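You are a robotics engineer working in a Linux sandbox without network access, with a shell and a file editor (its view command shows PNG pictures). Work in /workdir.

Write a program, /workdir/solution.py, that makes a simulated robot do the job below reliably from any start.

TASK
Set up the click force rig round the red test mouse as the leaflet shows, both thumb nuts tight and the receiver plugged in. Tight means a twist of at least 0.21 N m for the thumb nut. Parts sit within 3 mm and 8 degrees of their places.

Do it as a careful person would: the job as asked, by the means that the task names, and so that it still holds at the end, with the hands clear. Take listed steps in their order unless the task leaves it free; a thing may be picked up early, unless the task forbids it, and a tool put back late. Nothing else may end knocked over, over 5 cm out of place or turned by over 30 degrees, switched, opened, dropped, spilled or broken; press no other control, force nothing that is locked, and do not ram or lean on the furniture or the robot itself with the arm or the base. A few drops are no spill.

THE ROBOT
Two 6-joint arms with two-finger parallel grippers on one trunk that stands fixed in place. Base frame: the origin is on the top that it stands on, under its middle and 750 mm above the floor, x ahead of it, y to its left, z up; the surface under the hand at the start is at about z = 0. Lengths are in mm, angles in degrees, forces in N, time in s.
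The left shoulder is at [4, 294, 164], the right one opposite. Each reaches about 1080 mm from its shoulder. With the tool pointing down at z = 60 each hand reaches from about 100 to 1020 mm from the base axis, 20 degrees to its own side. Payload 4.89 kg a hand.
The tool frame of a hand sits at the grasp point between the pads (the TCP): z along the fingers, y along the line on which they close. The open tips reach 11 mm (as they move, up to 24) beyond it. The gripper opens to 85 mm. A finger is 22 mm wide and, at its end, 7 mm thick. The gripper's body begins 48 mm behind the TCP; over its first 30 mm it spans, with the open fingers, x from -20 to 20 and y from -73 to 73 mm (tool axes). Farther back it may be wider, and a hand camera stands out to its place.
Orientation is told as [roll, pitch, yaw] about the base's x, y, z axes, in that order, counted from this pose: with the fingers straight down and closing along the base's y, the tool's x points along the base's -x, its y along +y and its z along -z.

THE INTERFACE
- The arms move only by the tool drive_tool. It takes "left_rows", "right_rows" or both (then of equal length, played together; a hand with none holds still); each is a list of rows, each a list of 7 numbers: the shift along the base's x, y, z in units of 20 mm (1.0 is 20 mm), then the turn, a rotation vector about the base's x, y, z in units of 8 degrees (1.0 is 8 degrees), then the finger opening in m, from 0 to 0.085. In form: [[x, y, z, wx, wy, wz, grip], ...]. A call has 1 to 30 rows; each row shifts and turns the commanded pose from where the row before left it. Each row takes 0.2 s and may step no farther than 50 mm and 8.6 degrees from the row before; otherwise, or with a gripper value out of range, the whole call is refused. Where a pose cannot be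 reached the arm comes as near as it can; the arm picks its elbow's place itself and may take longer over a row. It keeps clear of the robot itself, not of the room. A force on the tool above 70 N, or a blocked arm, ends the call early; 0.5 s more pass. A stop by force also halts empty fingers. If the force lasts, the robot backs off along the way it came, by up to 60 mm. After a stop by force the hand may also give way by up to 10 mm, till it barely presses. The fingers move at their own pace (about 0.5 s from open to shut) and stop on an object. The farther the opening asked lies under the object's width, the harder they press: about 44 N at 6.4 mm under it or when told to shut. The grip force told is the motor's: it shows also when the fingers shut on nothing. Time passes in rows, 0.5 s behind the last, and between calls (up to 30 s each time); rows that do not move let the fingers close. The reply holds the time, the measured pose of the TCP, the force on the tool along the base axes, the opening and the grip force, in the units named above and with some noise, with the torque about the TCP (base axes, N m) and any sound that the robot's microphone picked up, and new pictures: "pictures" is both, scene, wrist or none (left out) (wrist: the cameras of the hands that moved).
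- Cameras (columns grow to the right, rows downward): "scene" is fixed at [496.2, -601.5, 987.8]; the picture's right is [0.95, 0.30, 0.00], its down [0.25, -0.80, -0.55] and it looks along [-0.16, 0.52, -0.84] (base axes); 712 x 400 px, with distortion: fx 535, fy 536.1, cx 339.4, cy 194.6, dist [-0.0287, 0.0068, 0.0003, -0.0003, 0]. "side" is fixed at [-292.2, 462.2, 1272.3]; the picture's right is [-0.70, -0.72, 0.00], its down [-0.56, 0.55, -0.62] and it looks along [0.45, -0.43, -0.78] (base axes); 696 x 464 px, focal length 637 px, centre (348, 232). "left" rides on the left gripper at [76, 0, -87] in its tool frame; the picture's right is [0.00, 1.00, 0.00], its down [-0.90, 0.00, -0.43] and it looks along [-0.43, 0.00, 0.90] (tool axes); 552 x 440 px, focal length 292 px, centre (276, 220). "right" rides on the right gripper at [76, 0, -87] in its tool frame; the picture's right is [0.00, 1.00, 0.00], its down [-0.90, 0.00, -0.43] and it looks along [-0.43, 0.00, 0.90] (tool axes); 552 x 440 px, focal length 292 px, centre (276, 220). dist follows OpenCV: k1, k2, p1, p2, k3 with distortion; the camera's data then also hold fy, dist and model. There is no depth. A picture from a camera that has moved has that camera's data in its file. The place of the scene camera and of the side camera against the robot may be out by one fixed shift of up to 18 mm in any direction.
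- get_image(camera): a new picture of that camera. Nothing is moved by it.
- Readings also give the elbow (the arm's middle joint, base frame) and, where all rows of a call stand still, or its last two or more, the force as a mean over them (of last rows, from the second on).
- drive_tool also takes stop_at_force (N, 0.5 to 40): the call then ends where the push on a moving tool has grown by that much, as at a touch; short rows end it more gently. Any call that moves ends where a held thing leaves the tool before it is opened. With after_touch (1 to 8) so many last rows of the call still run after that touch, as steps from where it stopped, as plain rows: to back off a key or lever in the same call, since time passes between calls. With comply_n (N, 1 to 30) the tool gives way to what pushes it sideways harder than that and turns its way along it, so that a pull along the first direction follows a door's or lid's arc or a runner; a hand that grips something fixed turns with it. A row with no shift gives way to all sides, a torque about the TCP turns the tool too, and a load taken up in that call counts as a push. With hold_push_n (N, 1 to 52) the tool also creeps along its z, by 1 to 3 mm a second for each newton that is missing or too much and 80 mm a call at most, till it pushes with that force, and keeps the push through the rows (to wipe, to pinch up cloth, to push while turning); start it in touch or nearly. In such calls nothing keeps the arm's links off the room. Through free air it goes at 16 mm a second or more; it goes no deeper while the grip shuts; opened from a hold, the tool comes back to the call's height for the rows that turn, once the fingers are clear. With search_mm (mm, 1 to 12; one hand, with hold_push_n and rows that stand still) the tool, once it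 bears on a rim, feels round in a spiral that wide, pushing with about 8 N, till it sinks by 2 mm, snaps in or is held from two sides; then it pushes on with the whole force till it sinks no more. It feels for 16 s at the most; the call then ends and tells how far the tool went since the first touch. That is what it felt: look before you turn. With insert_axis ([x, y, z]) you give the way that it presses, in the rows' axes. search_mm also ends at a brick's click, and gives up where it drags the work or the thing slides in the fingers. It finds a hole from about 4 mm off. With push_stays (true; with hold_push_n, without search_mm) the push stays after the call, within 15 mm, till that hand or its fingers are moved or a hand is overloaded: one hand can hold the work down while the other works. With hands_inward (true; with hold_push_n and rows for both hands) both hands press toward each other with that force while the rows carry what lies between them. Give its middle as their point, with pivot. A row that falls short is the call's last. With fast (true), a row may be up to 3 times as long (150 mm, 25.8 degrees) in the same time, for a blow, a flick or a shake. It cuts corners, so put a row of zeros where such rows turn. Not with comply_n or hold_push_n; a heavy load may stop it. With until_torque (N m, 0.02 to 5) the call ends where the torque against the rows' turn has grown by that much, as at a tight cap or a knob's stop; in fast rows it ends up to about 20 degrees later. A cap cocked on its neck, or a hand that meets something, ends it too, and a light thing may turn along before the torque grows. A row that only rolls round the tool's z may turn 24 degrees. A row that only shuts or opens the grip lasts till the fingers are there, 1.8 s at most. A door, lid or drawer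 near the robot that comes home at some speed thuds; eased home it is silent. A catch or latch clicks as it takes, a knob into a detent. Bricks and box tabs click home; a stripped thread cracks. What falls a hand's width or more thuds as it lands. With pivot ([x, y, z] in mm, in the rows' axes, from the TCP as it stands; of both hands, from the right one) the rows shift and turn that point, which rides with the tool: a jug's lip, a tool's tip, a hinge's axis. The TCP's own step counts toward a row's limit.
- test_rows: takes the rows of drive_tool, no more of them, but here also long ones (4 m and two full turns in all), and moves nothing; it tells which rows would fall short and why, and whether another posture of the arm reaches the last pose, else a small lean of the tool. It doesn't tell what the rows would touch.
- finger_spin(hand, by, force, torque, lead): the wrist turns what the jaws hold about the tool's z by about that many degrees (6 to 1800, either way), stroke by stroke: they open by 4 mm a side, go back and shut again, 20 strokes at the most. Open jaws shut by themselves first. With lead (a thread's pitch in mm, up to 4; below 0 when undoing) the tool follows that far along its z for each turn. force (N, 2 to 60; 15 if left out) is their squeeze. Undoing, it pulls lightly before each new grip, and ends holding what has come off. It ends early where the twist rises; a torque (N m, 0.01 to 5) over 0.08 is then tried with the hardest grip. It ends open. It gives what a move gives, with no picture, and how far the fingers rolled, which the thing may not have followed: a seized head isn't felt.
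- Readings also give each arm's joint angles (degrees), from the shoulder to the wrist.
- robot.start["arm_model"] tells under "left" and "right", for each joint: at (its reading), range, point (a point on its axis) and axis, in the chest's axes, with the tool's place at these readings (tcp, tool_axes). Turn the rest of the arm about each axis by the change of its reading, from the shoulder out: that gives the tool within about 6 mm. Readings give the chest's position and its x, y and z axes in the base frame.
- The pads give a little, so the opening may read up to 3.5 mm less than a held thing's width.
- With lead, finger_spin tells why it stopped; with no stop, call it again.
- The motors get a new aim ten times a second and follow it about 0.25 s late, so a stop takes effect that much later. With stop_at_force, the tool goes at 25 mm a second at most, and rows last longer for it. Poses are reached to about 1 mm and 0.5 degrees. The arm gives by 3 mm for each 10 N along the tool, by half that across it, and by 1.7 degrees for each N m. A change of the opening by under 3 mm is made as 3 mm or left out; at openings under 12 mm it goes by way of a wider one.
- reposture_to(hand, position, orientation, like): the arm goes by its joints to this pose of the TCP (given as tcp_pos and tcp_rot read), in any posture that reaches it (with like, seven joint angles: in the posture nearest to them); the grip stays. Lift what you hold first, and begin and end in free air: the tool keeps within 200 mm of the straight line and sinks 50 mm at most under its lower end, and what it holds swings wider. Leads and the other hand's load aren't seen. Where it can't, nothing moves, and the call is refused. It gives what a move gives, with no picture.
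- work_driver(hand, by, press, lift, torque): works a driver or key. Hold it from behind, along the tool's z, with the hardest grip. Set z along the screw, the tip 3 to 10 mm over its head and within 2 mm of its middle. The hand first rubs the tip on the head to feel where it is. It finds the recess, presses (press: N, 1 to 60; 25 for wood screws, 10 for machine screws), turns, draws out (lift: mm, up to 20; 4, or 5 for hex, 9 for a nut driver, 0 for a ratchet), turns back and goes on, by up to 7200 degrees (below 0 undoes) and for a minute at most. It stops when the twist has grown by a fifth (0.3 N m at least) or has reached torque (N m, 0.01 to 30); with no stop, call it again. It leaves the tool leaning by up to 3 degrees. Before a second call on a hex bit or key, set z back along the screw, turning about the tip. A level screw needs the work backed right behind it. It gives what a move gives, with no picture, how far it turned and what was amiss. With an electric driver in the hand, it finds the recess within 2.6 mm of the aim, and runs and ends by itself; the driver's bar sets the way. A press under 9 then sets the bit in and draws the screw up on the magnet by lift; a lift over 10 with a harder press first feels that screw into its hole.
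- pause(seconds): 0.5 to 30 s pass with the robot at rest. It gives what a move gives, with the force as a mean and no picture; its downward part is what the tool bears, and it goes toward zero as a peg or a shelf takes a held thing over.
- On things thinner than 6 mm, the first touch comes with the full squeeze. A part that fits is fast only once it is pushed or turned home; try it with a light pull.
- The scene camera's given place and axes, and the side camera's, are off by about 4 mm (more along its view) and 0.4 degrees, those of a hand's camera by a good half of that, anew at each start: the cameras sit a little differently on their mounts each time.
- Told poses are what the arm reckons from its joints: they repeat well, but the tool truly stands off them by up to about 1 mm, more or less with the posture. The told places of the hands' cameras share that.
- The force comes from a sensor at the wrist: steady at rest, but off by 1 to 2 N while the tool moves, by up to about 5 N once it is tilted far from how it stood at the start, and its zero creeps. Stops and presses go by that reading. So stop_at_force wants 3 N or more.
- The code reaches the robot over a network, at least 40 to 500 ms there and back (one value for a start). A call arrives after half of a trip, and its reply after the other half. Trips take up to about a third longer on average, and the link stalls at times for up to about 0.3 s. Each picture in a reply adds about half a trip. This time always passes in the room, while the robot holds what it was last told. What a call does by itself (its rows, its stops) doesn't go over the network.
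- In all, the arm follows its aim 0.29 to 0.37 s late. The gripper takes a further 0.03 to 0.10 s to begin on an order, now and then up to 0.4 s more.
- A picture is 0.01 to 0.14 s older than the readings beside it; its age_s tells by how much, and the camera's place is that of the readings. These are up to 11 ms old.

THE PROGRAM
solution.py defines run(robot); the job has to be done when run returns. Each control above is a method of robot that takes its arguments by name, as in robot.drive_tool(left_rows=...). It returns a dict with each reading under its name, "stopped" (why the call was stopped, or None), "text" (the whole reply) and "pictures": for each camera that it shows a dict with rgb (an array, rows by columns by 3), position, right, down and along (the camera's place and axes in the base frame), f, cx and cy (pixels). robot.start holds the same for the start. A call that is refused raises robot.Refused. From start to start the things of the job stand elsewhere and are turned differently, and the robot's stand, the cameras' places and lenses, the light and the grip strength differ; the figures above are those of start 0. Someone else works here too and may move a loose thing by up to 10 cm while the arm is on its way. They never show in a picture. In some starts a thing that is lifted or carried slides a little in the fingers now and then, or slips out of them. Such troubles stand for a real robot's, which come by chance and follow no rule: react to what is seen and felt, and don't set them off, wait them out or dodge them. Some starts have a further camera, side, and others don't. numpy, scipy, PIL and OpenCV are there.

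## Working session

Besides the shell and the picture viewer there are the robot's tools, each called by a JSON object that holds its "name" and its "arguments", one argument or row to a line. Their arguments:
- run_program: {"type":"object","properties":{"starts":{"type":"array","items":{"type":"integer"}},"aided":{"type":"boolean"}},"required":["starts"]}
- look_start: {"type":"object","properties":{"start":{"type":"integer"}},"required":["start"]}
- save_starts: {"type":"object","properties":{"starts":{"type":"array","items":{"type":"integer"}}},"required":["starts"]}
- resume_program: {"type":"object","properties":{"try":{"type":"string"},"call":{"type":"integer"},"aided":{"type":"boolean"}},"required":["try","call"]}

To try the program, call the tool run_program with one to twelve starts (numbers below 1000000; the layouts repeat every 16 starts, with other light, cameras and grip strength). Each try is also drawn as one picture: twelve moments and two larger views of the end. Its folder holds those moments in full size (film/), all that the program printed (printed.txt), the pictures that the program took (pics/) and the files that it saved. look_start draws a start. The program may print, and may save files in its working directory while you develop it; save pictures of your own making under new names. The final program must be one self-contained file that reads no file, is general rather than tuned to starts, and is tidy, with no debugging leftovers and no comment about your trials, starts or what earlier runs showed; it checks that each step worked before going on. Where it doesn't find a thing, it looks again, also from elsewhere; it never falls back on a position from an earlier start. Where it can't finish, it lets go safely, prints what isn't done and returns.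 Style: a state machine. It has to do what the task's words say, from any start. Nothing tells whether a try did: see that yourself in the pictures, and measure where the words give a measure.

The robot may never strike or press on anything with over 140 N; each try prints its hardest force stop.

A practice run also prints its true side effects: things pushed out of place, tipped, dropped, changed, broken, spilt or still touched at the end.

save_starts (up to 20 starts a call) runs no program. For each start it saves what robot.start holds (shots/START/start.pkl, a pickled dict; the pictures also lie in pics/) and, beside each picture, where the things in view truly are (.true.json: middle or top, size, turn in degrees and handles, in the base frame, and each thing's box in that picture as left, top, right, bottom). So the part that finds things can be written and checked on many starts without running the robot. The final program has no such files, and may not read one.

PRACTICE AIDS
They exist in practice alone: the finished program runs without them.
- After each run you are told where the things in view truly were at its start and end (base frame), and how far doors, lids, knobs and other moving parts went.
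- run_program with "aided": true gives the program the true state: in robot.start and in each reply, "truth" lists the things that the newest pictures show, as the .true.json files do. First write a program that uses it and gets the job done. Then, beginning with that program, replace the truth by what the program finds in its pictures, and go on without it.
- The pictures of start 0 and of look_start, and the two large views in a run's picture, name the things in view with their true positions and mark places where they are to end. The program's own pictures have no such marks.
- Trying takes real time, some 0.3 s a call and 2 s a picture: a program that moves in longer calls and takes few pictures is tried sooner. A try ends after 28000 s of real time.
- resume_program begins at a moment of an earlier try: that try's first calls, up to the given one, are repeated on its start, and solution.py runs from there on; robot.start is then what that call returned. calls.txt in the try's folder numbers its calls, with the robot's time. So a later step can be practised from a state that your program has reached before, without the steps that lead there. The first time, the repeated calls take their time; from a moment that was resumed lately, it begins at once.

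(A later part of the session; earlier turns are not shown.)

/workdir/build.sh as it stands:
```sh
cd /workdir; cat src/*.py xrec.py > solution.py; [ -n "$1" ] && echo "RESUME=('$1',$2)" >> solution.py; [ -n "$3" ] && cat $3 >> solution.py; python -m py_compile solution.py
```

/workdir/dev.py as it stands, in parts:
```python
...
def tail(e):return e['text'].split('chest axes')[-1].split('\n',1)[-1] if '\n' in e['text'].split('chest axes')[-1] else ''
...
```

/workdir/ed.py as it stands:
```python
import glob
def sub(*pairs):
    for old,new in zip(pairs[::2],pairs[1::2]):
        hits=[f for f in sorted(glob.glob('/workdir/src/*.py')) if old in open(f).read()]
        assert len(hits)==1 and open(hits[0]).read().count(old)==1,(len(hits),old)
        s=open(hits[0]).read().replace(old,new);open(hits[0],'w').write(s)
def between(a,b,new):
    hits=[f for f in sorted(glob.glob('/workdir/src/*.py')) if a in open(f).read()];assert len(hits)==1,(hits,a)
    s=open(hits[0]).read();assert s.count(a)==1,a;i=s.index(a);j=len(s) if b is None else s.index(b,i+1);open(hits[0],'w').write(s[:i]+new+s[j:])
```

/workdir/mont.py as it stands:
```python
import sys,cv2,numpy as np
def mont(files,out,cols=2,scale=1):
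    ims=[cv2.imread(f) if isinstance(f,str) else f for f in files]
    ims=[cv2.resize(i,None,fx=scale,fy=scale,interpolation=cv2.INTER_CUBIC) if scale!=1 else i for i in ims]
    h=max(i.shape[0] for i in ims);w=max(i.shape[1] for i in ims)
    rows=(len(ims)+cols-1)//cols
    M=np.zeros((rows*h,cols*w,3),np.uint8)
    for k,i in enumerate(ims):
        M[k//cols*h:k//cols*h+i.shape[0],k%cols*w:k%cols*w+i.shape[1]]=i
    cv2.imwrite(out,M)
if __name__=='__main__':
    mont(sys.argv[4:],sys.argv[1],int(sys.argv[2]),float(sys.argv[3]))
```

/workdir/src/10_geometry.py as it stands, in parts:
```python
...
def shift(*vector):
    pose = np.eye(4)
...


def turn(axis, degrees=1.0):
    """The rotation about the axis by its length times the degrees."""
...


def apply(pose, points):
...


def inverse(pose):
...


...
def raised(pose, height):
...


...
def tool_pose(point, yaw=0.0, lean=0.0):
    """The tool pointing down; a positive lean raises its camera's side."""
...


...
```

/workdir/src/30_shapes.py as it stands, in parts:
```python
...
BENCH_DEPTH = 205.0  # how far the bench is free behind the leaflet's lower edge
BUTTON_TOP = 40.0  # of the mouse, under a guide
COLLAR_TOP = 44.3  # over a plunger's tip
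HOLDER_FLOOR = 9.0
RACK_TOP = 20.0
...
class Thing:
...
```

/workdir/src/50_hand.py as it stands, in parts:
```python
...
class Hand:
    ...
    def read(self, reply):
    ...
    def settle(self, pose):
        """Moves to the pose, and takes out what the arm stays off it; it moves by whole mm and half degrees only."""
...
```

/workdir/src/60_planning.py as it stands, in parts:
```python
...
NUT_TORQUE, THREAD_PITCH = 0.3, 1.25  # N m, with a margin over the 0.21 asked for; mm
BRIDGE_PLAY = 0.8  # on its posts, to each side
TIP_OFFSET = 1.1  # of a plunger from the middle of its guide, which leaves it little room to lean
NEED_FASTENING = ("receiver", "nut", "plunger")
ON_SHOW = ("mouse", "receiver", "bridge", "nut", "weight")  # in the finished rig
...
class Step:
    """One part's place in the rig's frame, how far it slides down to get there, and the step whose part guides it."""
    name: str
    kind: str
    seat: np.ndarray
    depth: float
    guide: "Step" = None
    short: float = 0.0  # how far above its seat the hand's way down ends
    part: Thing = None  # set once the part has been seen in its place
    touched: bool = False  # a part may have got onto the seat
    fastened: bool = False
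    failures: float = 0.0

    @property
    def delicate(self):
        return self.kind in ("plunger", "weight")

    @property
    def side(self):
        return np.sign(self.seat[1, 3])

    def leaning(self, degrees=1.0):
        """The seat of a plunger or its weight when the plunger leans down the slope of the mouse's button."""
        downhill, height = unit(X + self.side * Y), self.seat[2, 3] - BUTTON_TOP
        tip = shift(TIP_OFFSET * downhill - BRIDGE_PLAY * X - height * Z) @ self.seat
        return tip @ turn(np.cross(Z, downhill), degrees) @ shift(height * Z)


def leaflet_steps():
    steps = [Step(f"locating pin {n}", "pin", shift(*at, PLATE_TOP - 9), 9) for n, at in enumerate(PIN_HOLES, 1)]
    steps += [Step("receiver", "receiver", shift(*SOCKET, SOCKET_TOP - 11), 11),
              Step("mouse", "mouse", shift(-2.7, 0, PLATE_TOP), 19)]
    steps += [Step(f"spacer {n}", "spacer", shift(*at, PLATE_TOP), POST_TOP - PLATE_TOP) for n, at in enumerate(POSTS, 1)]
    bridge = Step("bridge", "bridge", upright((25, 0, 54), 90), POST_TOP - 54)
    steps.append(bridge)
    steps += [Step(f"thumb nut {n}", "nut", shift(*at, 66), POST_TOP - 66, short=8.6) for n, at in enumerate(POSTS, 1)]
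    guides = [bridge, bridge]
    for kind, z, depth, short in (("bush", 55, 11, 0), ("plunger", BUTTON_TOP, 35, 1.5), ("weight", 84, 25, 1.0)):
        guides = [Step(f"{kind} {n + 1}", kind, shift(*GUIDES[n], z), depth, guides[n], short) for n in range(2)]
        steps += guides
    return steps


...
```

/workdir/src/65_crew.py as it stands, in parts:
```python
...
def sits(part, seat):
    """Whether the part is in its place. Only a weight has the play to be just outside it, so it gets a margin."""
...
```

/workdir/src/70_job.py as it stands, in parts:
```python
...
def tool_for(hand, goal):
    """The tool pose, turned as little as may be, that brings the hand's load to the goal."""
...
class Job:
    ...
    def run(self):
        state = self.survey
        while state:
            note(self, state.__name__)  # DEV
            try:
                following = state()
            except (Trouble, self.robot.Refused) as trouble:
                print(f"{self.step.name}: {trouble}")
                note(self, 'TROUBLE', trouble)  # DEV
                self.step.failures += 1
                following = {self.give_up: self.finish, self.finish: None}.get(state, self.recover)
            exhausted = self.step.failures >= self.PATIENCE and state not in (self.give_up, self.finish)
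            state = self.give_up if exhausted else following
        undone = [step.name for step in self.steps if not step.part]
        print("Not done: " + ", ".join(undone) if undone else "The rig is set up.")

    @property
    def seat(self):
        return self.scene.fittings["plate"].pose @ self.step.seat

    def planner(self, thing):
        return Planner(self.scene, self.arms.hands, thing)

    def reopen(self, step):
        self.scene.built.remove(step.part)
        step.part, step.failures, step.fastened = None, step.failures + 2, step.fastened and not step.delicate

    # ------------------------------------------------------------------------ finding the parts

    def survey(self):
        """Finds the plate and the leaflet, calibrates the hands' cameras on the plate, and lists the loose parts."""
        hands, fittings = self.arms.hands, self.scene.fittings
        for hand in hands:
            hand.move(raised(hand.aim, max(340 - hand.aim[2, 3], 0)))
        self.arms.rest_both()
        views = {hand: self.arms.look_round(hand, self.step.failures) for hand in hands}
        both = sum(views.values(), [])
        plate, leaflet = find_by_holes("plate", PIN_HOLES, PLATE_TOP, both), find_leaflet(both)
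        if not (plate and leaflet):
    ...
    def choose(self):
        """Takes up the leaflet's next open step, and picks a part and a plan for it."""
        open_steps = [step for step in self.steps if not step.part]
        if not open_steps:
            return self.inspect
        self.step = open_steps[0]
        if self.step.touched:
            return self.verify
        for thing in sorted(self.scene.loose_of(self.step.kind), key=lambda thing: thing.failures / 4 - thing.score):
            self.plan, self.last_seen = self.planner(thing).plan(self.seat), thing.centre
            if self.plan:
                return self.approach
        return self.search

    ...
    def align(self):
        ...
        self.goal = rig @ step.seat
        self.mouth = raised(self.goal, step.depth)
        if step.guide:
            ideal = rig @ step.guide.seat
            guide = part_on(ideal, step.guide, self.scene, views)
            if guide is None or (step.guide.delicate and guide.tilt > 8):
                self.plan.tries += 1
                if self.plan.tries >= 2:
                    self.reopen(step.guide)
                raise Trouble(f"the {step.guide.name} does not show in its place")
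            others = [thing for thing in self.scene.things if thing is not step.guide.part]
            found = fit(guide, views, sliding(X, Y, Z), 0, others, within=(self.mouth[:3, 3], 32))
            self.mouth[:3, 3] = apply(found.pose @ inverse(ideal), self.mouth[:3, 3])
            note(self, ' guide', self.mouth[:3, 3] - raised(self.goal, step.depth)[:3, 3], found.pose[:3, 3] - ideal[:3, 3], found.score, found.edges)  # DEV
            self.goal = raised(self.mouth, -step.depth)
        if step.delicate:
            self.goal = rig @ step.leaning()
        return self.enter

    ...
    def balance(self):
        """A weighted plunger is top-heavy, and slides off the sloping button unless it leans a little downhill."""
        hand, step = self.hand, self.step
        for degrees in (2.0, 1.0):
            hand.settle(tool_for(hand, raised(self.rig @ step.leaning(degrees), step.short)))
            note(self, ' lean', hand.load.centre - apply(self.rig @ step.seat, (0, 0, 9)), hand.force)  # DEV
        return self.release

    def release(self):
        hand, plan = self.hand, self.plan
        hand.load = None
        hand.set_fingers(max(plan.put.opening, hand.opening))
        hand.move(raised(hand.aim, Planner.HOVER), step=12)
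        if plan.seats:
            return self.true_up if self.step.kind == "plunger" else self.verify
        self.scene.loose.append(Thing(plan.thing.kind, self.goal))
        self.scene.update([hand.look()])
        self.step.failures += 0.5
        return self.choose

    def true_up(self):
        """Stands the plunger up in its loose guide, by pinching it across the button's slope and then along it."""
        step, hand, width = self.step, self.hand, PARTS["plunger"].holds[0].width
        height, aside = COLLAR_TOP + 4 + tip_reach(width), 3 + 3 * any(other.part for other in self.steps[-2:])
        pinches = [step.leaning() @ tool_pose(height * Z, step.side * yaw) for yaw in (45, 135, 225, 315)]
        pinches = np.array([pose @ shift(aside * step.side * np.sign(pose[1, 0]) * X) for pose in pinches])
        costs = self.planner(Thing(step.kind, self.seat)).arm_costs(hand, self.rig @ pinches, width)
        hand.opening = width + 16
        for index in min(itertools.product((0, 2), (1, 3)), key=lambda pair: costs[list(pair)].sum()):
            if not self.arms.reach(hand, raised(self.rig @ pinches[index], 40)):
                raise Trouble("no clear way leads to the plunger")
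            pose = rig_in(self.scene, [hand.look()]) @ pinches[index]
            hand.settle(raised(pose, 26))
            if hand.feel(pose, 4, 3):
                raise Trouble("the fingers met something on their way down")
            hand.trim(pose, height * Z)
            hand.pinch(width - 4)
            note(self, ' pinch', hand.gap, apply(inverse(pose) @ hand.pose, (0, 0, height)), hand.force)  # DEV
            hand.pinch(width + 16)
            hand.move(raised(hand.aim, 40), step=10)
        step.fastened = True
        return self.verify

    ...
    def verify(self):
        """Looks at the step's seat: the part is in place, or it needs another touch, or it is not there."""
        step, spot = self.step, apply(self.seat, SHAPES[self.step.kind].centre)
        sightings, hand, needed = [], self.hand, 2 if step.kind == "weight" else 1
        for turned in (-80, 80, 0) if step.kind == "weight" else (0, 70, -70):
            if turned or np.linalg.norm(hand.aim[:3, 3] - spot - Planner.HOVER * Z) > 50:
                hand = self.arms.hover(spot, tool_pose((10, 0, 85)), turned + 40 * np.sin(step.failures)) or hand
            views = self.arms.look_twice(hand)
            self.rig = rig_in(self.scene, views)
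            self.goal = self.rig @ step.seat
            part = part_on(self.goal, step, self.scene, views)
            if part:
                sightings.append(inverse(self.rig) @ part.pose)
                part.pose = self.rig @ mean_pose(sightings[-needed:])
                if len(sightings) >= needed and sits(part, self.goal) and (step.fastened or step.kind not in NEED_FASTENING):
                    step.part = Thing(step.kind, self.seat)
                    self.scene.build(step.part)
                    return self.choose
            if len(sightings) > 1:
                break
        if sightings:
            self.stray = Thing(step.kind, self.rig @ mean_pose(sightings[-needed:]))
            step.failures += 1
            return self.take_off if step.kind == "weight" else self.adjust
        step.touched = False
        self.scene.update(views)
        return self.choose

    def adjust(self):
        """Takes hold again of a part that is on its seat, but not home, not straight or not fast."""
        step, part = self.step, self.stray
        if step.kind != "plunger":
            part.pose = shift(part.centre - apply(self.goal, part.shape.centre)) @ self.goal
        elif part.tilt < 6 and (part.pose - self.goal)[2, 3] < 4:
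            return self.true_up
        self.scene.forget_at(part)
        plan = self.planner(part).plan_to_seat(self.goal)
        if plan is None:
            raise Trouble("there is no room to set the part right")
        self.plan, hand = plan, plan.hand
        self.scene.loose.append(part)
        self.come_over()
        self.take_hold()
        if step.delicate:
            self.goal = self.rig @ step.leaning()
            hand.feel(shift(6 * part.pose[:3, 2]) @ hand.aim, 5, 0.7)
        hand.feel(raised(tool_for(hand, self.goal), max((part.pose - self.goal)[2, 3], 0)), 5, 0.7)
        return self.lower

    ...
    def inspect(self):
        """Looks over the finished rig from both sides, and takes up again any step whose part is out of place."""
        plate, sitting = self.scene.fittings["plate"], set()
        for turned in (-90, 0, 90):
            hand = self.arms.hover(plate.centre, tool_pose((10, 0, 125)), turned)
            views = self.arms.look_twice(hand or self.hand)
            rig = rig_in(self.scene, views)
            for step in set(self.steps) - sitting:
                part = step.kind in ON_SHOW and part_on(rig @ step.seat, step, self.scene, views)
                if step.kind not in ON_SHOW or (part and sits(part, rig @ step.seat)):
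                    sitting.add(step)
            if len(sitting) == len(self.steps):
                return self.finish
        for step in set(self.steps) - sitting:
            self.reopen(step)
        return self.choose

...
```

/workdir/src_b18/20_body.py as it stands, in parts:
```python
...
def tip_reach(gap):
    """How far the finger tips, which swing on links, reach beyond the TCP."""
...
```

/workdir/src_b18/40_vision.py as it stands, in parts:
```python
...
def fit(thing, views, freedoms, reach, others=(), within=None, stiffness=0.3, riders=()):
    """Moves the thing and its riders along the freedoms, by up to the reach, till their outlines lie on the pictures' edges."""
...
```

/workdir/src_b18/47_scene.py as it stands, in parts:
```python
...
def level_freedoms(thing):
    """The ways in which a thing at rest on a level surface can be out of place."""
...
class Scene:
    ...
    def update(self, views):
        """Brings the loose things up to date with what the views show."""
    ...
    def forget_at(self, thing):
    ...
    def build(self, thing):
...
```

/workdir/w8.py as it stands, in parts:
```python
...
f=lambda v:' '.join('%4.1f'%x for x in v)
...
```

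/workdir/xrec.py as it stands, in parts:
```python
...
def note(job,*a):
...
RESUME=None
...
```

```bash
cd /workdir && rm -rf src_b20 && cp -r src src_b20 && cat > e1.py <<'EOF'
from ed import *
sub('''BRIDGE_PLAY = 0.8  # on its posts, to each side
TIP_OFFSET = 1.1  # of a plunger from the middle of its guide, which leaves it little room to lean
''','''TIP_OFFSET = 0.35  # of a plunger from the middle of its guide, which leaves it less room to lean
LEANS_AT_REST = {"plunger": 1.0, "weight": 1.45}
''',
'''    part: Thing = None  # set once the part has been seen in its place
    touched: bool = False  # a part may have got onto the seat
    fastened: bool = False
''','''    offset: tuple = (0, 0, 0)  # of a bush's hole from its seat, since the bridge has play on its posts
    part: Thing = None  # stands in the scene for what is on the seat
    touched: bool = False  # a part may have got onto the seat
    fastened: bool = False
    done: bool = False
''')
between('    def leaning(self, degrees=1.0):','def leaflet_steps','''    @property
    def leaning(self):
        """The seat of a plunger or its weight; they are top-heavy, and slide off the button unless they lean downhill."""
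        bush, height = self.guide if self.kind == "plunger" else self.guide.guide, self.seat[2, 3] - BUTTON_TOP
        downhill = apply(turn(Z, self.side * DOWNHILL), X)
        tip = shift(bush.offset + TIP_OFFSET * downhill - height * Z) @ self.seat
        return tip @ turn(np.cross(Z, downhill), LEANS_AT_REST[self.kind]) @ shift(height * Z)


''')
sub('''BUTTON_TOP = 40.0  # of the mouse, under a guide
''','''BUTTON_TOP = 40.0  # of the mouse, under a guide
DOWNHILL = 38.0  # the heading in which the left button slopes down there
''',
'''        undone = [step.name for step in self.steps if not step.part]''','''        undone = [step.name for step in self.steps if not step.done]''')
between('    def reopen(self, step):','    # ------------------------------------------------------------------------ finding the parts','''    @property
    def ready_for_weights(self):
        return all(step.done for step in self.steps if step.kind not in ("receiver", "weight"))

    def occupy_seat(self):
        self.vacate_seat()
        self.step.part = Thing(self.step.kind, self.seat)
        self.scene.build(self.step.part)

    def vacate_seat(self):
        if self.step.part:
            self.scene.built.remove(self.step.part)
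        self.step.part = None

''')
sub('''    @property
    def leaning(self):''','''    def reopen(self):
        self.done, self.failures, self.fastened = False, self.failures + 1.5 * self.done, self.fastened and not self.delicate

    @property
    def leaning(self):''',
'''        open_steps = [step for step in self.steps if not step.part]
        if not open_steps:
            return self.inspect
        self.step = open_steps[0]
''','''        open_steps = [step for step in self.steps if not step.done]
        if not open_steps:
            return self.inspect
        in_the_way = [step for step in self.steps if step.kind == "weight" and step.touched and not self.ready_for_weights]
        self.step = (in_the_way + open_steps)[0]
''',
'''                    self.reopen(step.guide)
                raise''','''                    step.guide.reopen()
                raise''',
'''            self.goal = raised(self.mouth, -step.depth)
        if step.delicate:
            self.goal = rig @ step.leaning()
''','''            self.goal = rig @ step.leaning if step.delicate else raised(self.mouth, -step.depth)
            if step.kind == "bush":
                found = fit(Thing(guide.kind, ideal), views, level_freedoms(guide), 1.2, others)
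                step.offset = apply(inverse(rig) @ found.pose @ inverse(step.guide.seat) - np.eye(4), step.seat[:3, 3])
                note(self, ' offset', step.offset)  # DEV
''',
'''        """A weighted plunger is top-heavy, and slides off the sloping button unless it leans a little downhill."""
        hand, step = self.hand, self.step
        for degrees in (2.0, 1.0):
            hand.settle(tool_for(hand, raised(self.rig @ step.leaning(degrees), step.short)))
            note(self, ' lean', hand.load.centre - apply(self.rig @ step.seat, (0, 0, 9)), hand.force)  # DEV
''','''        """Centres the weight just over the collar, since pressing on that would push the plunger's tip aside."""
        hand, step = self.hand, self.step
        hand.settle(tool_for(hand, raised(self.goal, step.short)))
        note(self, ' lean', hand.load.centre - apply(self.goal, (0, 0, 9)), hand.force)  # DEV
''',
'''        if plan.seats:
            return self.true_up if''','''        if plan.seats:
            self.occupy_seat()
            return self.true_up if''',
'''        height, aside = COLLAR_TOP + 4 + tip_reach(width), 3 + 3 * any(other.part for other in self.steps[-2:])
        pinches = [step.leaning() @ tool_pose(height * Z, step.side * yaw) for yaw in (45, 135, 225, 315)]
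        pinches = np.array([pose @ shift(aside * step.side''','''        height = COLLAR_TOP + 4 + tip_reach(width)
        pinches = [step.leaning @ tool_pose(height * Z, step.side * yaw) for yaw in (45, 135, 225, 315)]
        pinches = np.array([pose @ shift(3 * step.side''',
'''        sightings, hand, needed = [], self.hand, 2 if step.kind == "weight" else 1
''','''        sightings, hand, needed = [], self.hand, 2 if step.kind == "weight" else 1
        may_stay = self.ready_for_weights if step.kind == "weight" else step.fastened or step.kind not in NEED_FASTENING
''',
'''                if len(sightings) >= needed and sits(part, self.goal) and (step.fastened or step.kind not in NEED_FASTENING):
                    step.part = Thing(step.kind, self.seat)
                    self.scene.build(step.part)
                    return self.choose
''','''                self.occupy_seat()
                step.done = len(sightings) >= needed and sits(part, self.goal) and may_stay
                if step.done:
                    return self.choose
''',
'''        step.touched = False
        self.scene.update(views)''','''        step.touched = step.done = False
        self.vacate_seat()
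        self.scene.update(views)''',
'''        self.scene.forget_at(part)
        plan = self.planner(part)''','''        self.vacate_seat()
        self.scene.forget_at(part)
        plan = self.planner(part)''',
'''            self.goal = self.rig @ step.leaning()
''','''            self.goal = self.rig @ step.leaning
''',
'''        self.reopen(step.guide)
        hand.move''','''        self.vacate_seat()
        step.guide.reopen()
        hand.move''',
'''            self.reopen(step)
        return self.choose''','''            step.reopen()
        return self.choose''',
'("weight", 84, 25, 1.0)','("weight", 84, 25, 0.9)')
EOF
python e1.py && grep -n "reopen\|\.part\b" src/70_job.py src/65_crew.py xrec.py x7.py | cut -c1-170
```

```text
src/70_job.py:57:        self.step.part = Thing(self.step.kind, self.seat)
src/70_job.py:58:        self.scene.build(self.step.part)
src/70_job.py:61:        if self.step.part:
src/70_job.py:62:            self.scene.built.remove(self.step.part)
src/70_job.py:63:        self.step.part = None
src/70_job.py:223:                    step.guide.reopen()
src/70_job.py:225:            others = [thing for thing in self.scene.things if thing is not step.guide.part]
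src/70_job.py:433:        step.guide.reopen()
src/70_job.py:452:            step.reopen()
src/65_crew.py:113:    others, best = [thing for thing in scene.things if thing is not step.part], None
xrec.py:24:    if a[0]=='choose':SNAP[job.robot.n]=dict(dump(job),done=[s.part is not None for s in job.steps])
xrec.py:29:    for s,t in zip([s for s,d in zip(job.steps,D['done']) if d],job.scene.built):s.part=t;s.fastened=s.touched=True
x7.py:29:    st=self.steps[-1-RNG.integers(2)];self.reopen(st);FORCE.add(st)
```

```bash
cd /workdir && cat > e1.py <<'EOF'
from ed import *
sub('''        return all(step.done for step in self.steps if step.kind not in ("receiver", "weight"))''','''        return all(step.done for step in self.steps if step.kind == "plunger")''')
s=open('xrec.py').read()
s=s.replace("done=[s.part is not None for s in job.steps])","done=[s.done for s in job.steps],offsets=[s.offset for s in job.steps],touched=[s.touched for s in job.steps])")
s=s.replace("    for s,t in zip([s for s,d in zip(job.steps,D['done']) if d],job.scene.built):s.part=t;s.fastened=s.touched=True\n","""    job.scene.built=[]
    for s,d,o,t in zip(job.steps,D['done'],D.get('offsets',[OLD.get(RESUME[0],(-.6,0,0))]*17),D.get('touched',D['done'])):
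        s.offset=o;s.touched=t
        if d:job.step=s;job.occupy_seat();s.fastened=s.done=True
OLD={'019_start18':(-.6,-.55,0),'019_start20':(-.68,.38,0),'019_start21':(-.57,.07,0),'019_start23':(-.78,.38,0)}
""")
open('xrec.py','w').write(s)
s=open('x7.py').read().replace("self.reopen(st)","st.reopen()");open('x7.py','w').write(s)
EOF
python e1.py && sh build.sh 019_start20 453 x7.py
```

```text
(no output)
```

{"name": "resume_program", "arguments": {
  "try": "019_start20",
  "call": 453,
  "aided": true
}}

```text
start 20: the program ran to its end; ended at 3833 s after 1778 calls; force stops 0; side effects: none; picture: runs/021_start20/film.png
truly, at the start (base frame, mm): locating pin middle [152.0, -21.0, 14.0], turned 67.0 degrees; locating pin middle [480.0, 52.0, 14.0], turned -12.0 degrees; locating pin middle [381.0, 160.0, 14.0], turned 86.0 degrees; locating pin middle [472.0, -115.0, 14.0], turned -132.0 degrees; red test mouse middle [564.0, 242.0, 16.0], turned 88.0 degrees; guide bridge middle [472.0, -268.0, 6.0], turned 91.0 degrees; spacer middle [147.0, 275.0, 20.0], turned 139.0 degrees; guide bush middle [169.0, 66.0, 10.0], turned -162.0 degrees; plunger middle [437.0, 122.0, 8.0], turned -80.0 degrees; ring weight middle [575.0, -382.0, 9.0], turned -80.0 degrees; spacer middle [402.0, 200.0, 20.0], turned 118.0 degrees; guide bush middle [207.0, -85.0, 10.0], turned 180.0 degrees; plunger middle [337.0, 326.0, 8.0], turned 100.0 degrees; ring weight middle [357.0, -402.0, 9.0], turned 141.0 degrees; red receiver middle [340.0, -246.0, 26.0], turned -65.0 degrees; thumb nut middle [202.0, -139.0, 8.0], turned 77.0 degrees
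truly, at the end (base frame, mm): locating pin middle [312.0, -52.0, 19.0], turned 67.0 degrees; locating pin middle [402.0, -54.0, 19.0], turned -27.0 degrees; locating pin middle [401.0, -106.0, 19.0], turned 86.0 degrees; locating pin middle [312.0, -108.0, 19.0], turned -131.0 degrees; red test mouse middle [355.0, -81.0, 30.0], turned -91.0 degrees; guide bridge middle [384.0, -80.0, 60.0], turned 90.0 degrees; plunger middle [386.0, -64.0, 73.0], turned 46.0 degrees; ring weight middle [386.0, -95.0, 93.0], turned 158.0 degrees; guide bush middle [385.0, -95.0, 65.0], turned 150.0 degrees; plunger middle [385.0, -95.0, 74.0], turned 141.0 degrees; ring weight middle [386.0, -64.0, 92.0], turned 84.0 degrees; red receiver middle [322.0, -158.0, 38.0], turned -90.0 degrees; thumb nut middle [385.0, -2.0, 73.0], turned 53.0 degrees; thumb nut middle [385.0, -158.0, 73.0], turned -159.0 degrees; white battery cover middle [410.0, -595.0, 15.0], turned -85.0 degrees; white button shell middle [411.0, -685.0, 15.0], turned -85.0 degrees
The rig is set up.
1778 calls real 2010 cpu 153
```

```bash
cd /workdir; grep -E "RES|TROUBLE| lean| guide| pinch|adjust" runs/021_start20/notes.txt | sed 's/  */ /g; s/\[ /[/g; s/ \]/]/g' | cut -c1-130 | grep -E "RES|TROUBLE|lean|adjust"
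```

```text
21 lean [0.29 -0.83 1.53] [0.2 -0.4 -0.1]
33 RES fresh 1 [1.3 -3.2 -0.2] [2. -5.] b:25 14 66/4 w:26 11 93/5 m:-3 1/-90
65 adjust
101 lean [0.15 -0.45 1.29] [0.64 -1.11 0.24]
113 RES fresh 1 [0. 1.5 -0.2] [0. 2.] b:25 16 65/0 w:25 16 93/1 m:-3 0/-90
137 lean [-0.24 -0.04 0.44] [-0.1 -0.1 -0.5]
149 RES fresh 2 [-3.7 1.2 0.4] [-4. 1.] b:24 -14 66/4 w:21 -14 93/5 W:20 13 92/7 m:-3 0/-90
181 RES fresh 1 [-5.4 -1.9 -0.9] [-6. -3.] b:23 15 66/7 w:20 13 92/7 m:-3 0/-90
211 adjust
241 adjust
281 lean [0.13 -0.07 0.98] [0.18 -1.77 -0.17]
293 RES fresh 1 [0.6 1. -0.4] [1. -0.] b:25 16 65/0 w:26 16 92/1 m:-4 0/-90
316 lean [-0.35 -0.31 0.4] [-0.5 -2.2 -0.6]
328 RES fresh 2 [1.4 -0.7 0.4] [3. 0.] b:25 -15 65/2 w:26 -15 93/2 W:25 9 92/8 m:-4 0/-90
344 RES inspect choose [-0. -5.1 -1.5] [1.4 -1. -0.1] b:25 -15 65/2 w:26 -15 93/2 W:25 9 92/8 m:-4 0/-90
354 RES fresh 1 [0.1 -5.1 -0.8] [-0. -7.] b:25 14 66/8 w:25 9 92/8 W:26 -15 93/2 m:-4 0/-90
385 RES fresh 2 [1.4 -0.7 0.2] [3. -0.] b:25 -15 65/1 w:26 -15 93/2 m:-4 0/-90
415 adjust
458 adjust
500 lean [0.07 0.1 0.48] [-0.6 -1.6 -0.5]
512 RES fresh 1 [1. 1.5 0.] [1. 1.] b:25 16 65/0 w:26 16 92/1 m:-4 0/-90
534 lean [-0.14 -0.25 0.78] [-0.5 -1.9 -0.3]
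546 RES fresh 2 [0.5 -1.5 0.6] [1. -1.] b:25 -15 65/1 w:26 -16 93/1 W:26 16 92/1 m:-4 0/-90
552 RES inspect finish [1.1 1.6 -0.] [0.6 -1.5 0.2] b:25 -15 65/1 w:26 -16 93/1 W:26 16 92/1 m:-4 0/-90
562 RES later 2 [0.7 -1.2 0.1] [2. -1.] b:25 -15 65/1 w:26 -16 93/1 W:26 16 92/1 m:-4 0/-90
592 RES fresh 1 [0.9 1.4 -0.1] [1. 1.] b:25 16 65/0 w:26 16 92/1 m:-4 0/-90
623 adjust
655 adjust
697 lean [0.16 -0.12 0.69] [-0.73 -1.56 -0.57]
709 RES fresh 1 [1.2 0.8 -0.2] [2. -0.] b:25 16 65/0 w:26 15 92/1 m:-4 0/-90
730 lean [0.16 0.25 0.2] [-0.3 -2.5 -0.7]
742 RES fresh 2 [1. -0. 0.4] [1. -1.] b:25 -15 65/0 w:26 -15 93/1 W:25 10 92/7 m:-4 0/-90
758 RES inspect choose [-0.4 -5. -1.2] [1. 0. 0.4] b:25 -15 65/0 w:26 -15 93/1 W:25 10 92/7 m:-4 0/-90
768 RES fresh 1 [-0.5 -4.9 -0.8] [-1. -7.] b:25 14 66/7 w:25 10 92/7 W:26 -15 93/1 m:-4 0/-90
799 RES fresh 2 [1. 0.3 0.5] [2. 1.] b:25 -15 65/0 w:26 -14 93/1 m:-4 0/-90
829 adjust
873 adjust
915 lean [-0.76 1.56 1.26] [-0.7 -2.4 -1.5]
927 RES fresh 1 [-0.2 3.2 -0.] [0. 2.] b:25 16 65/2 w:25 18 92/2 m:-4 0/-90
957 adjust
996 lean [0.06 -0.19 1.01] [-1.29 -2.24 -0.93]
1008 RES fresh 1 [-1.1 3. -0.] [-2. 3.] b:25 16 65/3 w:24 17 92/3 m:-4 0/-90
1040 adjust
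1081 lean [-0.59 0.03 1.41] [-1.5 -1.6 -0.4]
1093 RES fresh 1 [-1.7 3.1 -0.4] [-2. 5.] b:25 16 66/4 w:23 18 92/4 m:-4 0/-90
1124 adjust
1166 lean [-0.21 0.26 0.56] [-1.2 -2.2 -1.]
1178 RES fresh 1 [-0.2 2. -0.4] [1. 2.] b:25 16 65/0 w:25 17 92/2 m:-4 0/-90
1200 lean [-0.35 -0.66 0.4] [-1.3 -1.6 -0.7]
1212 RES fresh 2 [0.7 -0.7 0.] [1. 1.] b:25 -15 65/0 w:26 -15 93/1 W:25 17 92/1 m:-4 0/-90
1218 RES inspect finish [-0.4 2.1 -0.3] [0.8 -0.7 -0.] b:25 -15 65/0 w:26 -15 93/1 W:25 17 92/1 m:-4 0/-90
1228 RES later 1 [-0.4 2.1 -0.7] [0. 2.] b:25 16 65/0 w:25 17 92/1 W:26 -15 93/1 m:-4 0/-90
1259 RES fresh 2 [0.7 -0.4 0.6] [1. 1.] b:25 -15 65/0 w:26 -15 93/1 m:-4 0/-90
1288 adjust
1316 adjust
1357 lean [-0.09 -0.32 0.8] [-1.7 -2.6 -1.3]
1369 RES fresh 1 [0.6 0.7 -0.8] [2. 0.] b:25 16 65/0 w:26 15 92/2 m:-5 0/-90
1389 lean [-0.42 -0.35 0.43] [-1.5 -2.2 -1.3]
1401 RES fresh 2 [0.4 -0.9 0.3] [2. -0.] b:25 -15 65/0 w:25 -15 93/2 W:26 15 92/2 m:-5 0/-90
1407 RES inspect finish [0.6 0.6 -0.9] [0.4 -1.3 -0.5] b:25 -15 65/0 w:25 -15 93/2 W:26 15 92/2 m:-5 0/-90
1417 RES later 1 [0.8 0.7 -0.7] [2. 0.] b:25 16 65/0 w:26 15 92/2 W:25 -15 93/2 m:-5 0/-90
1446 RES fresh 2 [0.3 -0.9 0.2] [2. -0.] b:25 -15 65/0 w:25 -15 93/2 m:-5 0/-90
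1477 adjust
1509 adjust
1550 RES sabotage
1563 RES fresh 1 [-3.6 -5.7 -3.3] [-4. -13.] b:24 14 67/11 w:22 8 89/12 m:-5 0/-90
1593 adjust
1644 lean [-0.17 0.54 1.41] [-1.8 -2.68 -0.25]
1656 RES fresh 1 [0.9 2.9 -0.3] [2. 3.] b:25 16 65/3 w:26 17 92/3 m:-5 -1/-91
1687 adjust
1725 lean [0.17 0.25 0.43] [-1.51 -3.22 -1.17]
1737 RES fresh 1 [1.3 2.2 -0.2] [3. 2.] b:25 16 65/2 w:26 17 92/2 m:-5 -1/-91
1759 lean [-0.33 -0.18 0.48] [-1.3 -3.9 -0.6]
1771 RES fresh 2 [0.9 -0.6 0.3] [2. 0.] b:25 -15 65/0 w:26 -15 93/2 W:26 16 92/2 m:-5 -1/-91
1777 RES inspect finish [1.1 1.9 -0.4] [1. -0.4 0.4] b:25 -15 65/0 w:26 -15 93/2 W:26 16 92/2 m:-5 -1/-91
```

```bash
cd /workdir && export OMP_NUM_THREADS=1 && cat > w10.py <<'EOF'
import pickle,sys,numpy as np
L=pickle.load(open(f'runs/{sys.argv[1]}/log.pkl','rb'));D=pickle.load(open(f'runs/{sys.argv[1]}/scene.pkl','rb'))
P=np.round([f for f in D['fittings'] if f[0]=='plate'][0][1][:3,3]/10)*10;last='';clock=0
for i in range(int(sys.argv[2]),int(sys.argv[3])):
    n,kw,e=L[i];clock=e.get('clock',clock)
    if n!='get_image':continue
    o=[]
    for t in e.get('truth',[]):
        c=np.array(t['centre'])-P
        if abs(c[0])<60 and abs(c[1])<30 and (c[2]>62 or 'mouse' in t['name']):o.append((c[1]<0 and c[2]>62,t['name'].split()[-1][0],'%g %g %g/%g y%g'%(*c,t['tilt'],t['yaw'])))
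    s=' '.join(a+':'+b for _,a,b in sorted(o))
    if s!=last:print(i,round(clock),s)
    last=s
EOF
python w10.py 021_start20 100 160; echo; python w10.py 021_start20 270 345; echo; python w10.py 021_start20 690 760; python w8.py 020_start20
```

```text
106 1189 b:25 16 65/0 y-158 m:-3 0 30/0 y-90 p:25 16 74/1 y55 w:25 16 93/1 y-160 b:25 -15 65/0 y135 p:24 -15 74/2 y139
126 1224 b:25 16 65/0 y-158 m:-3 0 30/0 y-90 p:25 16 74/1 y55 w:25 16 93/1 y-160 b:25 -15 65/0 y135 p:24 -15 74/2 y139 w:54 -15 135/0 y55
128 1225 b:25 16 65/0 y-158 m:-3 0 30/0 y-90 p:25 16 74/1 y55 w:25 16 93/1 y-160 b:25 -15 65/0 y135 p:24 -15 74/2 y139 w:-2 -15 135/0 y55
142 1248 b:23 15 66/6 y-158 m:-3 0 30/0 y-90 p:22 14 74/7 y56 w:20 13 92/7 y-159 b:24 -14 66/4 y136 p:23 -14 74/5 y139 w:21 -14 93/5 y55

272 1452 b:25 16 65/0 y-158 m:-4 0 30/0 y-90 p:25 16 74/0 y54 w:0 2 136/0 y-48 b:25 -15 65/0 y135 p:25 -15 75/2 y140
274 1453 b:25 16 65/0 y-158 m:-4 0 30/0 y-90 p:25 16 74/0 y54 b:25 -15 65/0 y135 p:25 -15 75/2 y140
286 1472 b:25 16 65/0 y-158 m:-4 0 30/0 y-90 p:25 16 74/1 y54 w:26 16 92/1 y-46 b:25 -15 65/0 y135 p:25 -15 75/2 y140
295 1484 m:-4 0 30/0 y-90 p:25 16 74/1 y54 w:26 16 92/1 y-46 b:25 -15 65/0 y135 p:25 -15 75/2 y140
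305 1500 b:25 16 65/0 y-158 m:-4 0 30/0 y-90 p:25 16 74/1 y54 w:26 16 92/1 y-46 b:25 -15 65/0 y135 p:25 -15 75/2 y140 w:-2 -15 136/0 y68
307 1502 b:25 16 65/0 y-158 m:-4 0 30/0 y-90 p:25 16 74/1 y54 w:26 16 92/1 y-46 b:25 -15 65/0 y135 p:25 -15 75/2 y140 w:54 -15 136/0 y68
321 1521 b:25 14 66/8 y-158 m:-4 0 30/0 y-90 p:25 12 73/8 y53 w:25 9 92/8 y-46 b:25 -15 65/2 y135 p:26 -15 74/2 y140 w:26 -15 93/2 y68
326 1529 m:-4 0 30/0 y-90 p:25 12 73/8 y53 w:25 9 92/8 y-46 b:25 -15 65/2 y135 p:26 -15 74/2 y140 w:26 -15 93/2 y68
328 1530 b:25 14 66/8 y-158 m:-4 0 30/0 y-90 p:25 12 73/8 y53 w:25 9 92/8 y-46 b:25 -15 65/2 y135 p:26 -15 74/2 y140 w:26 -15 93/2 y68

702 2132 b:25 16 65/0 y-157 m:-4 0 30/0 y-90 p:26 16 74/1 y50 w:26 15 92/1 y-70 b:25 -15 65/0 y135 p:25 -15 74/1 y139
711 2146 m:-4 0 30/0 y-90 p:26 16 74/1 y50 w:26 15 92/1 y-70 b:25 -15 65/0 y135 p:25 -15 74/1 y139
720 2160 b:25 16 65/0 y-157 m:-4 0 30/0 y-90 p:26 16 74/1 y50 w:26 15 92/1 y-70 b:25 -15 65/0 y135 p:25 -15 74/1 y139 w:-2 -15 136/1 y-7
722 2161 b:25 16 65/0 y-157 m:-4 0 30/0 y-90 p:26 16 74/1 y50 w:26 15 92/1 y-70 b:25 -15 65/0 y135 p:25 -15 74/1 y139 w:54 -15 136/1 y-7
735 2180 b:25 14 66/7 y-158 m:-4 0 30/0 y-90 p:25 12 73/7 y49 w:25 10 92/7 y-70 b:25 -15 65/0 y135 p:25 -15 74/1 y139 w:26 -15 93/1 y-7
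start    l m -0.4  0.7 | t -0.2  1.6 b -0.2  1.0 p  1.3  1.2 -0.9 / 0.2 -1.3 | t -0.1 -0.2 b -0.6 -0.0 p -0.9 -0.7 -0.6 /-2.0 -0.0
weight1  l m -0.4  0.7 | t -0.2  1.7 b -0.3  1.3 w -0.4  1.7 -0.3 / 0.2  0.0 | t -0.0 -0.3 b -0.7 -0.1 p -0.7 -0.7 -0.6 /-1.5  0.0
wait     l m -0.4  0.8 | t -0.2  1.8 b -0.5  1.4 w -0.6  1.8 -0.3 / 0.2 -0.3 | t -0.3 -0.2 b -0.7  0.0 p -0.6 -0.7 -0.6 /-1.6 -0.4
weight2  r m -0.7  0.3 | t  0.5  1.8 b -0.0 -1.1 w -1.5 -5.1 -0.6 /-3.2 -7.6 | t -0.4  0.6 b -0.4 -0.5 w  1.1 -2.7  0.2 / 1.1 -4.3
wait     r m -0.7  0.5 | t  0.6  1.9 b  0.2 -1.1 w -1.3 -5.0 -0.6 /-3.1 -7.4 | t -0.3  0.5 b -0.3 -0.5 w  1.3 -2.7  0.2 / 1.3 -3.7
off2     l m -0.3  0.6 | t  0.2  2.3 b -0.1 -1.3 w -1.7 -5.5 -1.2 /-1.6 -8.7 | t -0.5  0.5 b -0.6 -0.1 p  0.2 -1.7 -0.5 /-0.7 -3.3
off1     l m -0.3  0.8 | t -0.1  2.5 b -1.3 -1.2 p -2.5 -4.5 -1.6 /-6.1 -7.4 | t -0.8  0.6 b -0.7 -0.1 p -0.7 -1.1 -0.2 /-1.4 -1.3
plunger2 l m -0.5  0.3 | t  0.7  1.4 b -0.0  1.3 p  0.4  1.5 -0.8 /-4.0 -1.8 | t -0.2 -0.4 b -0.5 -0.1 p  0.1 -0.8 -0.6 /-1.1 -0.9
weight1  l m -0.7  0.2 | t -0.2  1.0 b -0.0  1.3 w  0.3  2.8 -0.3 / 1.3  1.1 | t -0.5 -0.5 b -0.6 -0.1 p -0.6 -0.5 -0.6 /-1.7  0.9
wait     l m -0.6  0.4 | t -0.2  1.0 b  0.1  1.2 w  0.3  2.8 -0.2 / 0.9  1.3 | t -0.3 -0.5 b -0.6 -0.1 p -0.5 -0.5 -0.6 /-1.7  1.2
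weight2  l m -0.6  0.3 | t  0.2  1.5 b -0.0  1.2 w -0.2  2.4 -0.3 /-0.0  0.2 | t -1.7  0.7 b -0.3 -0.5 w  2.0 -3.1  0.3 / 3.6 -4.4
wait     l m -0.6  0.3 | t  0.3  1.5 b -0.1  1.2 w -0.3  2.4 -0.3 /-0.7  0.6 | t -1.7  0.7 b -0.2 -0.6 w  1.9 -3.1  0.4 / 3.4 -4.0
```

```bash
cd /workdir && export OMP_NUM_THREADS=1 && sed -i "s/    if n!='get_image':continue/    if 'truth' not in e:continue/" w10.py && python w10.py 021_start20 305 322; python - <<'EOF'
exec(open('dev.py').read())
L=pickle.load(open('runs/021_start20/log.pkl','rb'))
for a,b in((128,142),(307,321),(722,735)):
    for i in range(a,b):
        n,kw,e=L[i]
        if n=='get_image':continue
        s='left' if 'left_rows' in kw else 'right';r=kw[s+'_rows']
        print(i,round(e['clock'],1),s[0],len(r),round(r[-1][6]*1000),kw.get('stop_at_force',''),e[s+'_tcp_pos'],e[s+'_tcp_rot'],e[s+'_force'],e[s+'_finger_gap'],len(e.get('truth',[])),(e['stopped'] or '')[:20],tail(e)[:60])
    print()
EOF
```

```text
305 0 b:25 16 65/0 y-158 m:-4 0 30/0 y-90 p:25 16 74/1 y54 w:26 16 92/1 y-46 b:25 -15 65/0 y135 p:25 -15 75/2 y140 w:-2 -15 136/0 y68
306 1502 b:25 16 65/0 y-158 m:-4 0 30/0 y-90 p:25 16 74/1 y54 w:26 16 92/1 y-46 b:25 -15 65/0 y135 p:25 -15 75/2 y140 w:54 -15 136/0 y68
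308 1503 b:25 16 65/0 y-158 m:-4 0 30/0 y-90 p:25 16 74/1 y54 w:26 16 92/1 y-46 b:25 -15 65/0 y135 p:25 -15 75/2 y140 w:27 -16 133/0 y68
309 1504 b:25 16 65/0 y-158 m:-4 0 30/0 y-90 p:25 16 74/1 y54 w:26 16 92/1 y-46 b:25 -15 65/0 y135 p:25 -15 75/2 y140 w:27 -16 123/0 y68
310 1505 b:25 16 65/0 y-158 m:-4 0 30/0 y-90 p:25 16 74/1 y54 w:26 16 92/1 y-46 b:25 -15 65/0 y135 p:25 -15 75/2 y140 w:27 -16 122/0 y68
311 1509 b:25 16 65/0 y-158 m:-4 0 30/0 y-90 p:25 16 74/1 y54 w:26 16 92/1 y-46 b:25 -15 65/1 y135 p:25 -15 74/2 y140 w:27 -16 112/0 y68
312 1511 b:25 16 65/0 y-158 m:-4 0 30/0 y-90 p:25 16 74/1 y54 w:26 16 92/1 y-46 b:25 -15 65/2 y135 p:26 -15 74/2 y140 w:27 -16 97/1 y68
313 1513 b:25 16 65/0 y-158 m:-4 0 30/0 y-90 p:25 16 74/1 y54 w:26 15 92/1 y-46 b:25 -15 65/2 y135 p:26 -15 74/3 y140 w:27 -16 94/1 y68
314 1514 b:25 14 66/7 y-158 m:-4 0 30/0 y-90 p:25 12 73/7 y53 w:25 9 92/7 y-46 b:25 -15 65/2 y135 p:26 -15 74/3 y140 w:27 -16 94/1 y68
315 1515 b:25 14 66/7 y-158 m:-4 0 30/0 y-90 p:25 12 73/7 y53 w:25 9 92/7 y-46 b:25 -15 65/0 y135 p:25 -15 74/2 y140 w:26 -15 94/2 y68
316 1516 b:25 14 66/7 y-158 m:-4 0 30/0 y-90 p:25 12 73/7 y53 w:25 9 92/7 y-46 b:25 -15 65/0 y135 p:25 -15 74/2 y140 w:26 -15 94/1 y68
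317 1518 b:25 14 66/8 y-158 m:-4 0 30/0 y-90 p:25 12 73/8 y53 w:25 9 92/8 y-46 b:25 -15 65/2 y135 p:26 -15 74/2 y140 w:26 -15 93/2 y68
129 1226.7 r 1 13  [383.9, -97.3, 151.8] [0.1, 0.1, 89.8] [-1.0, -0.3, -1.3] 21.6 16  
130 1227.7 r 1 13  [383.6, -97.2, 141.9] [0.0, 0.1, 89.8] [-0.3, 0.5, -1.1] 21.6 16  
131 1228.7 r 1 13  [384.0, -96.3, 141.6] [0.0, 0.1, 89.8] [-0.2, 0.1, -0.8] 21.6 16  
132 1229.7 r 1 13  [383.1, -96.0, 141.5] [0.0, 0.1, 89.8] [0.2, 0.3, -0.8] 21.6 16  
133 1233.8 r 17 13 3 [383.0, -96.0, 131.2] [0.0, 0.1, 89.8] [-0.5, 0.1, -0.9] 21.6 16  
134 1236.0 r 7 13 5 [385.8, -95.9, 115.9] [1.2, -0.9, 89.8] [0.0, -0.2, -0.5] 21.6 16  
135 1237.8 r 5 13 3.5 [385.3, -96.1, 113.5] [1.2, -0.9, 89.8] [-0.5, -0.5, -0.8] 21.6 16  
136 1238.7 r 1 13  [385.4, -96.1, 113.6] [1.2, -0.9, 89.8] [-0.6, -0.6, -0.7] 21.6 16  
137 1239.7 r 1 13  [385.6, -96.1, 112.4] [1.2, -0.9, 89.8] [-0.1, -0.1, -0.5] 21.6 16  
138 1241.1 r 2 32  [385.6, -96.1, 112.4] [1.2, -0.9, 89.8] [-0.3, -0.3, -0.2] 32.3 16  
139 1242.8 r 5 32  [385.3, -95.5, 170.2] [1.2, -0.9, 89.8] [-0.7, 0.5, -1.3] 32.3 16  
140 1247.2 r 18 32  [390.7, -102.9, 177.3] [0.2, 0.0, -52.1] [-0.9, -0.1, -1.2] 32.3 16  
141 1248.2 r 1 32  [369.2, -120.1, 177.2] [0.3, 0.0, -52.0] [0.0, 0.5, -0.6] 32.3 16  

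308 1503.2 l 1 13  [386.8, -95.9, 151.4] [0.3, 0.3, -89.9] [0.5, -1.8, -0.4] 20.4 16  
309 1504.1 l 1 13  [386.7, -95.4, 141.7] [0.2, 0.3, -89.9] [-0.1, -1.7, -0.6] 20.4 16  
310 1505.1 l 1 13  [386.8, -95.4, 140.7] [0.2, 0.3, -89.9] [0.3, -2.4, -0.6] 20.4 16  
311 1509.3 l 17 13 3 [387.1, -95.7, 130.1] [0.2, 0.3, -89.9] [0.2, -1.7, -0.2] 20.4 16  
312 1511.4 l 7 13 5 [387.2, -95.9, 115.5] [-0.6, 1.1, -89.9] [-0.1, -1.9, -0.5] 20.4 16  
313 1513.2 l 5 13 3.5 [387.2, -95.8, 112.5] [-0.6, 1.1, -89.9] [-0.3, -1.5, 0.2] 20.4 16  
314 1514.2 l 1 13  [387.2, -95.8, 112.5] [-0.6, 1.1, -89.9] [-0.4, -1.4, -0.1] 20.4 16  
315 1515.1 l 1 13  [386.0, -95.7, 112.2] [-1.0, 1.3, -89.9] [-0.3, -1.8, -0.7] 20.4 16  
316 1516.1 l 1 13  [386.0, -95.6, 112.0] [-1.2, 0.9, -89.9] [-0.5, -2.2, -0.6] 20.4 16  
317 1517.5 l 2 32  [386.0, -95.6, 112.0] [-1.2, 0.9, -89.9] [-0.5, -2.1, 0.1] 31.5 16  
318 1519.3 l 5 32  [386.1, -95.8, 170.5] [-1.2, 0.8, -89.9] [0.0, -1.5, -0.5] 31.5 16  
319 1520.2 l 1 32  [385.5, -105.0, 177.9] [-0.1, -0.3, -85.0] [0.0, -0.9, -0.3] 31.5 16  
320 1521.2 l 1 32  [358.2, -107.6, 177.5] [0.0, -0.3, -85.0] [0.2, -1.8, -0.1] 31.5 16  

723 2162.8 l 1 13  [386.8, -96.0, 151.4] [0.2, 0.0, -89.7] [-0.8, -2.2, -0.6] 21.6 16  
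724 2163.7 l 1 13  [386.8, -96.3, 141.1] [0.2, 0.1, -89.7] [-0.6, -1.8, -0.6] 21.6 16  
725 2167.9 l 17 13 3 [387.2, -96.2, 130.6] [0.2, 0.1, -89.7] [-0.9, -2.5, -0.6] 21.6 16  
726 2170.2 l 7 13 5 [387.0, -97.3, 115.5] [-1.1, 1.2, -89.7] [-0.5, -2.1, -0.8] 21.6 16  
727 2171.9 l 5 13 3.5 [386.9, -97.3, 112.2] [-1.1, 1.2, -89.7] [-0.8, -1.7, -1.1] 21.6 16  
728 2172.9 l 1 13  [387.0, -97.3, 112.3] [-1.1, 1.2, -89.7] [-0.8, -1.8, -1.2] 21.6 16  
729 2173.9 l 1 13  [386.0, -96.8, 112.3] [-1.1, 1.1, -89.7] [-0.4, -2.4, -1.5] 21.6 16  
730 2174.8 l 1 13  [386.4, -96.0, 111.8] [-1.1, 1.1, -89.7] [-0.3, -2.5, -0.7] 21.6 16  
731 2176.2 l 2 32  [385.2, -95.6, 112.0] [-1.1, 1.1, -89.7] [-0.9, -2.5, -0.4] 31.9 16  
732 2178.0 l 5 32  [385.4, -95.5, 170.1] [-1.0, 1.1, -89.7] [-0.5, -2.0, -1.1] 31.9 16  
733 2179.5 l 4 32  [379.6, -102.8, 177.5] [0.2, 0.0, -119.2] [-1.0, -2.1, -1.0] 31.9 16  
734 2180.5 l 1 32  [355.1, -88.3, 177.9] [0.2, 0.0, -119.1] [-1.2, -2.3, -1.1] 31.9 16  
```

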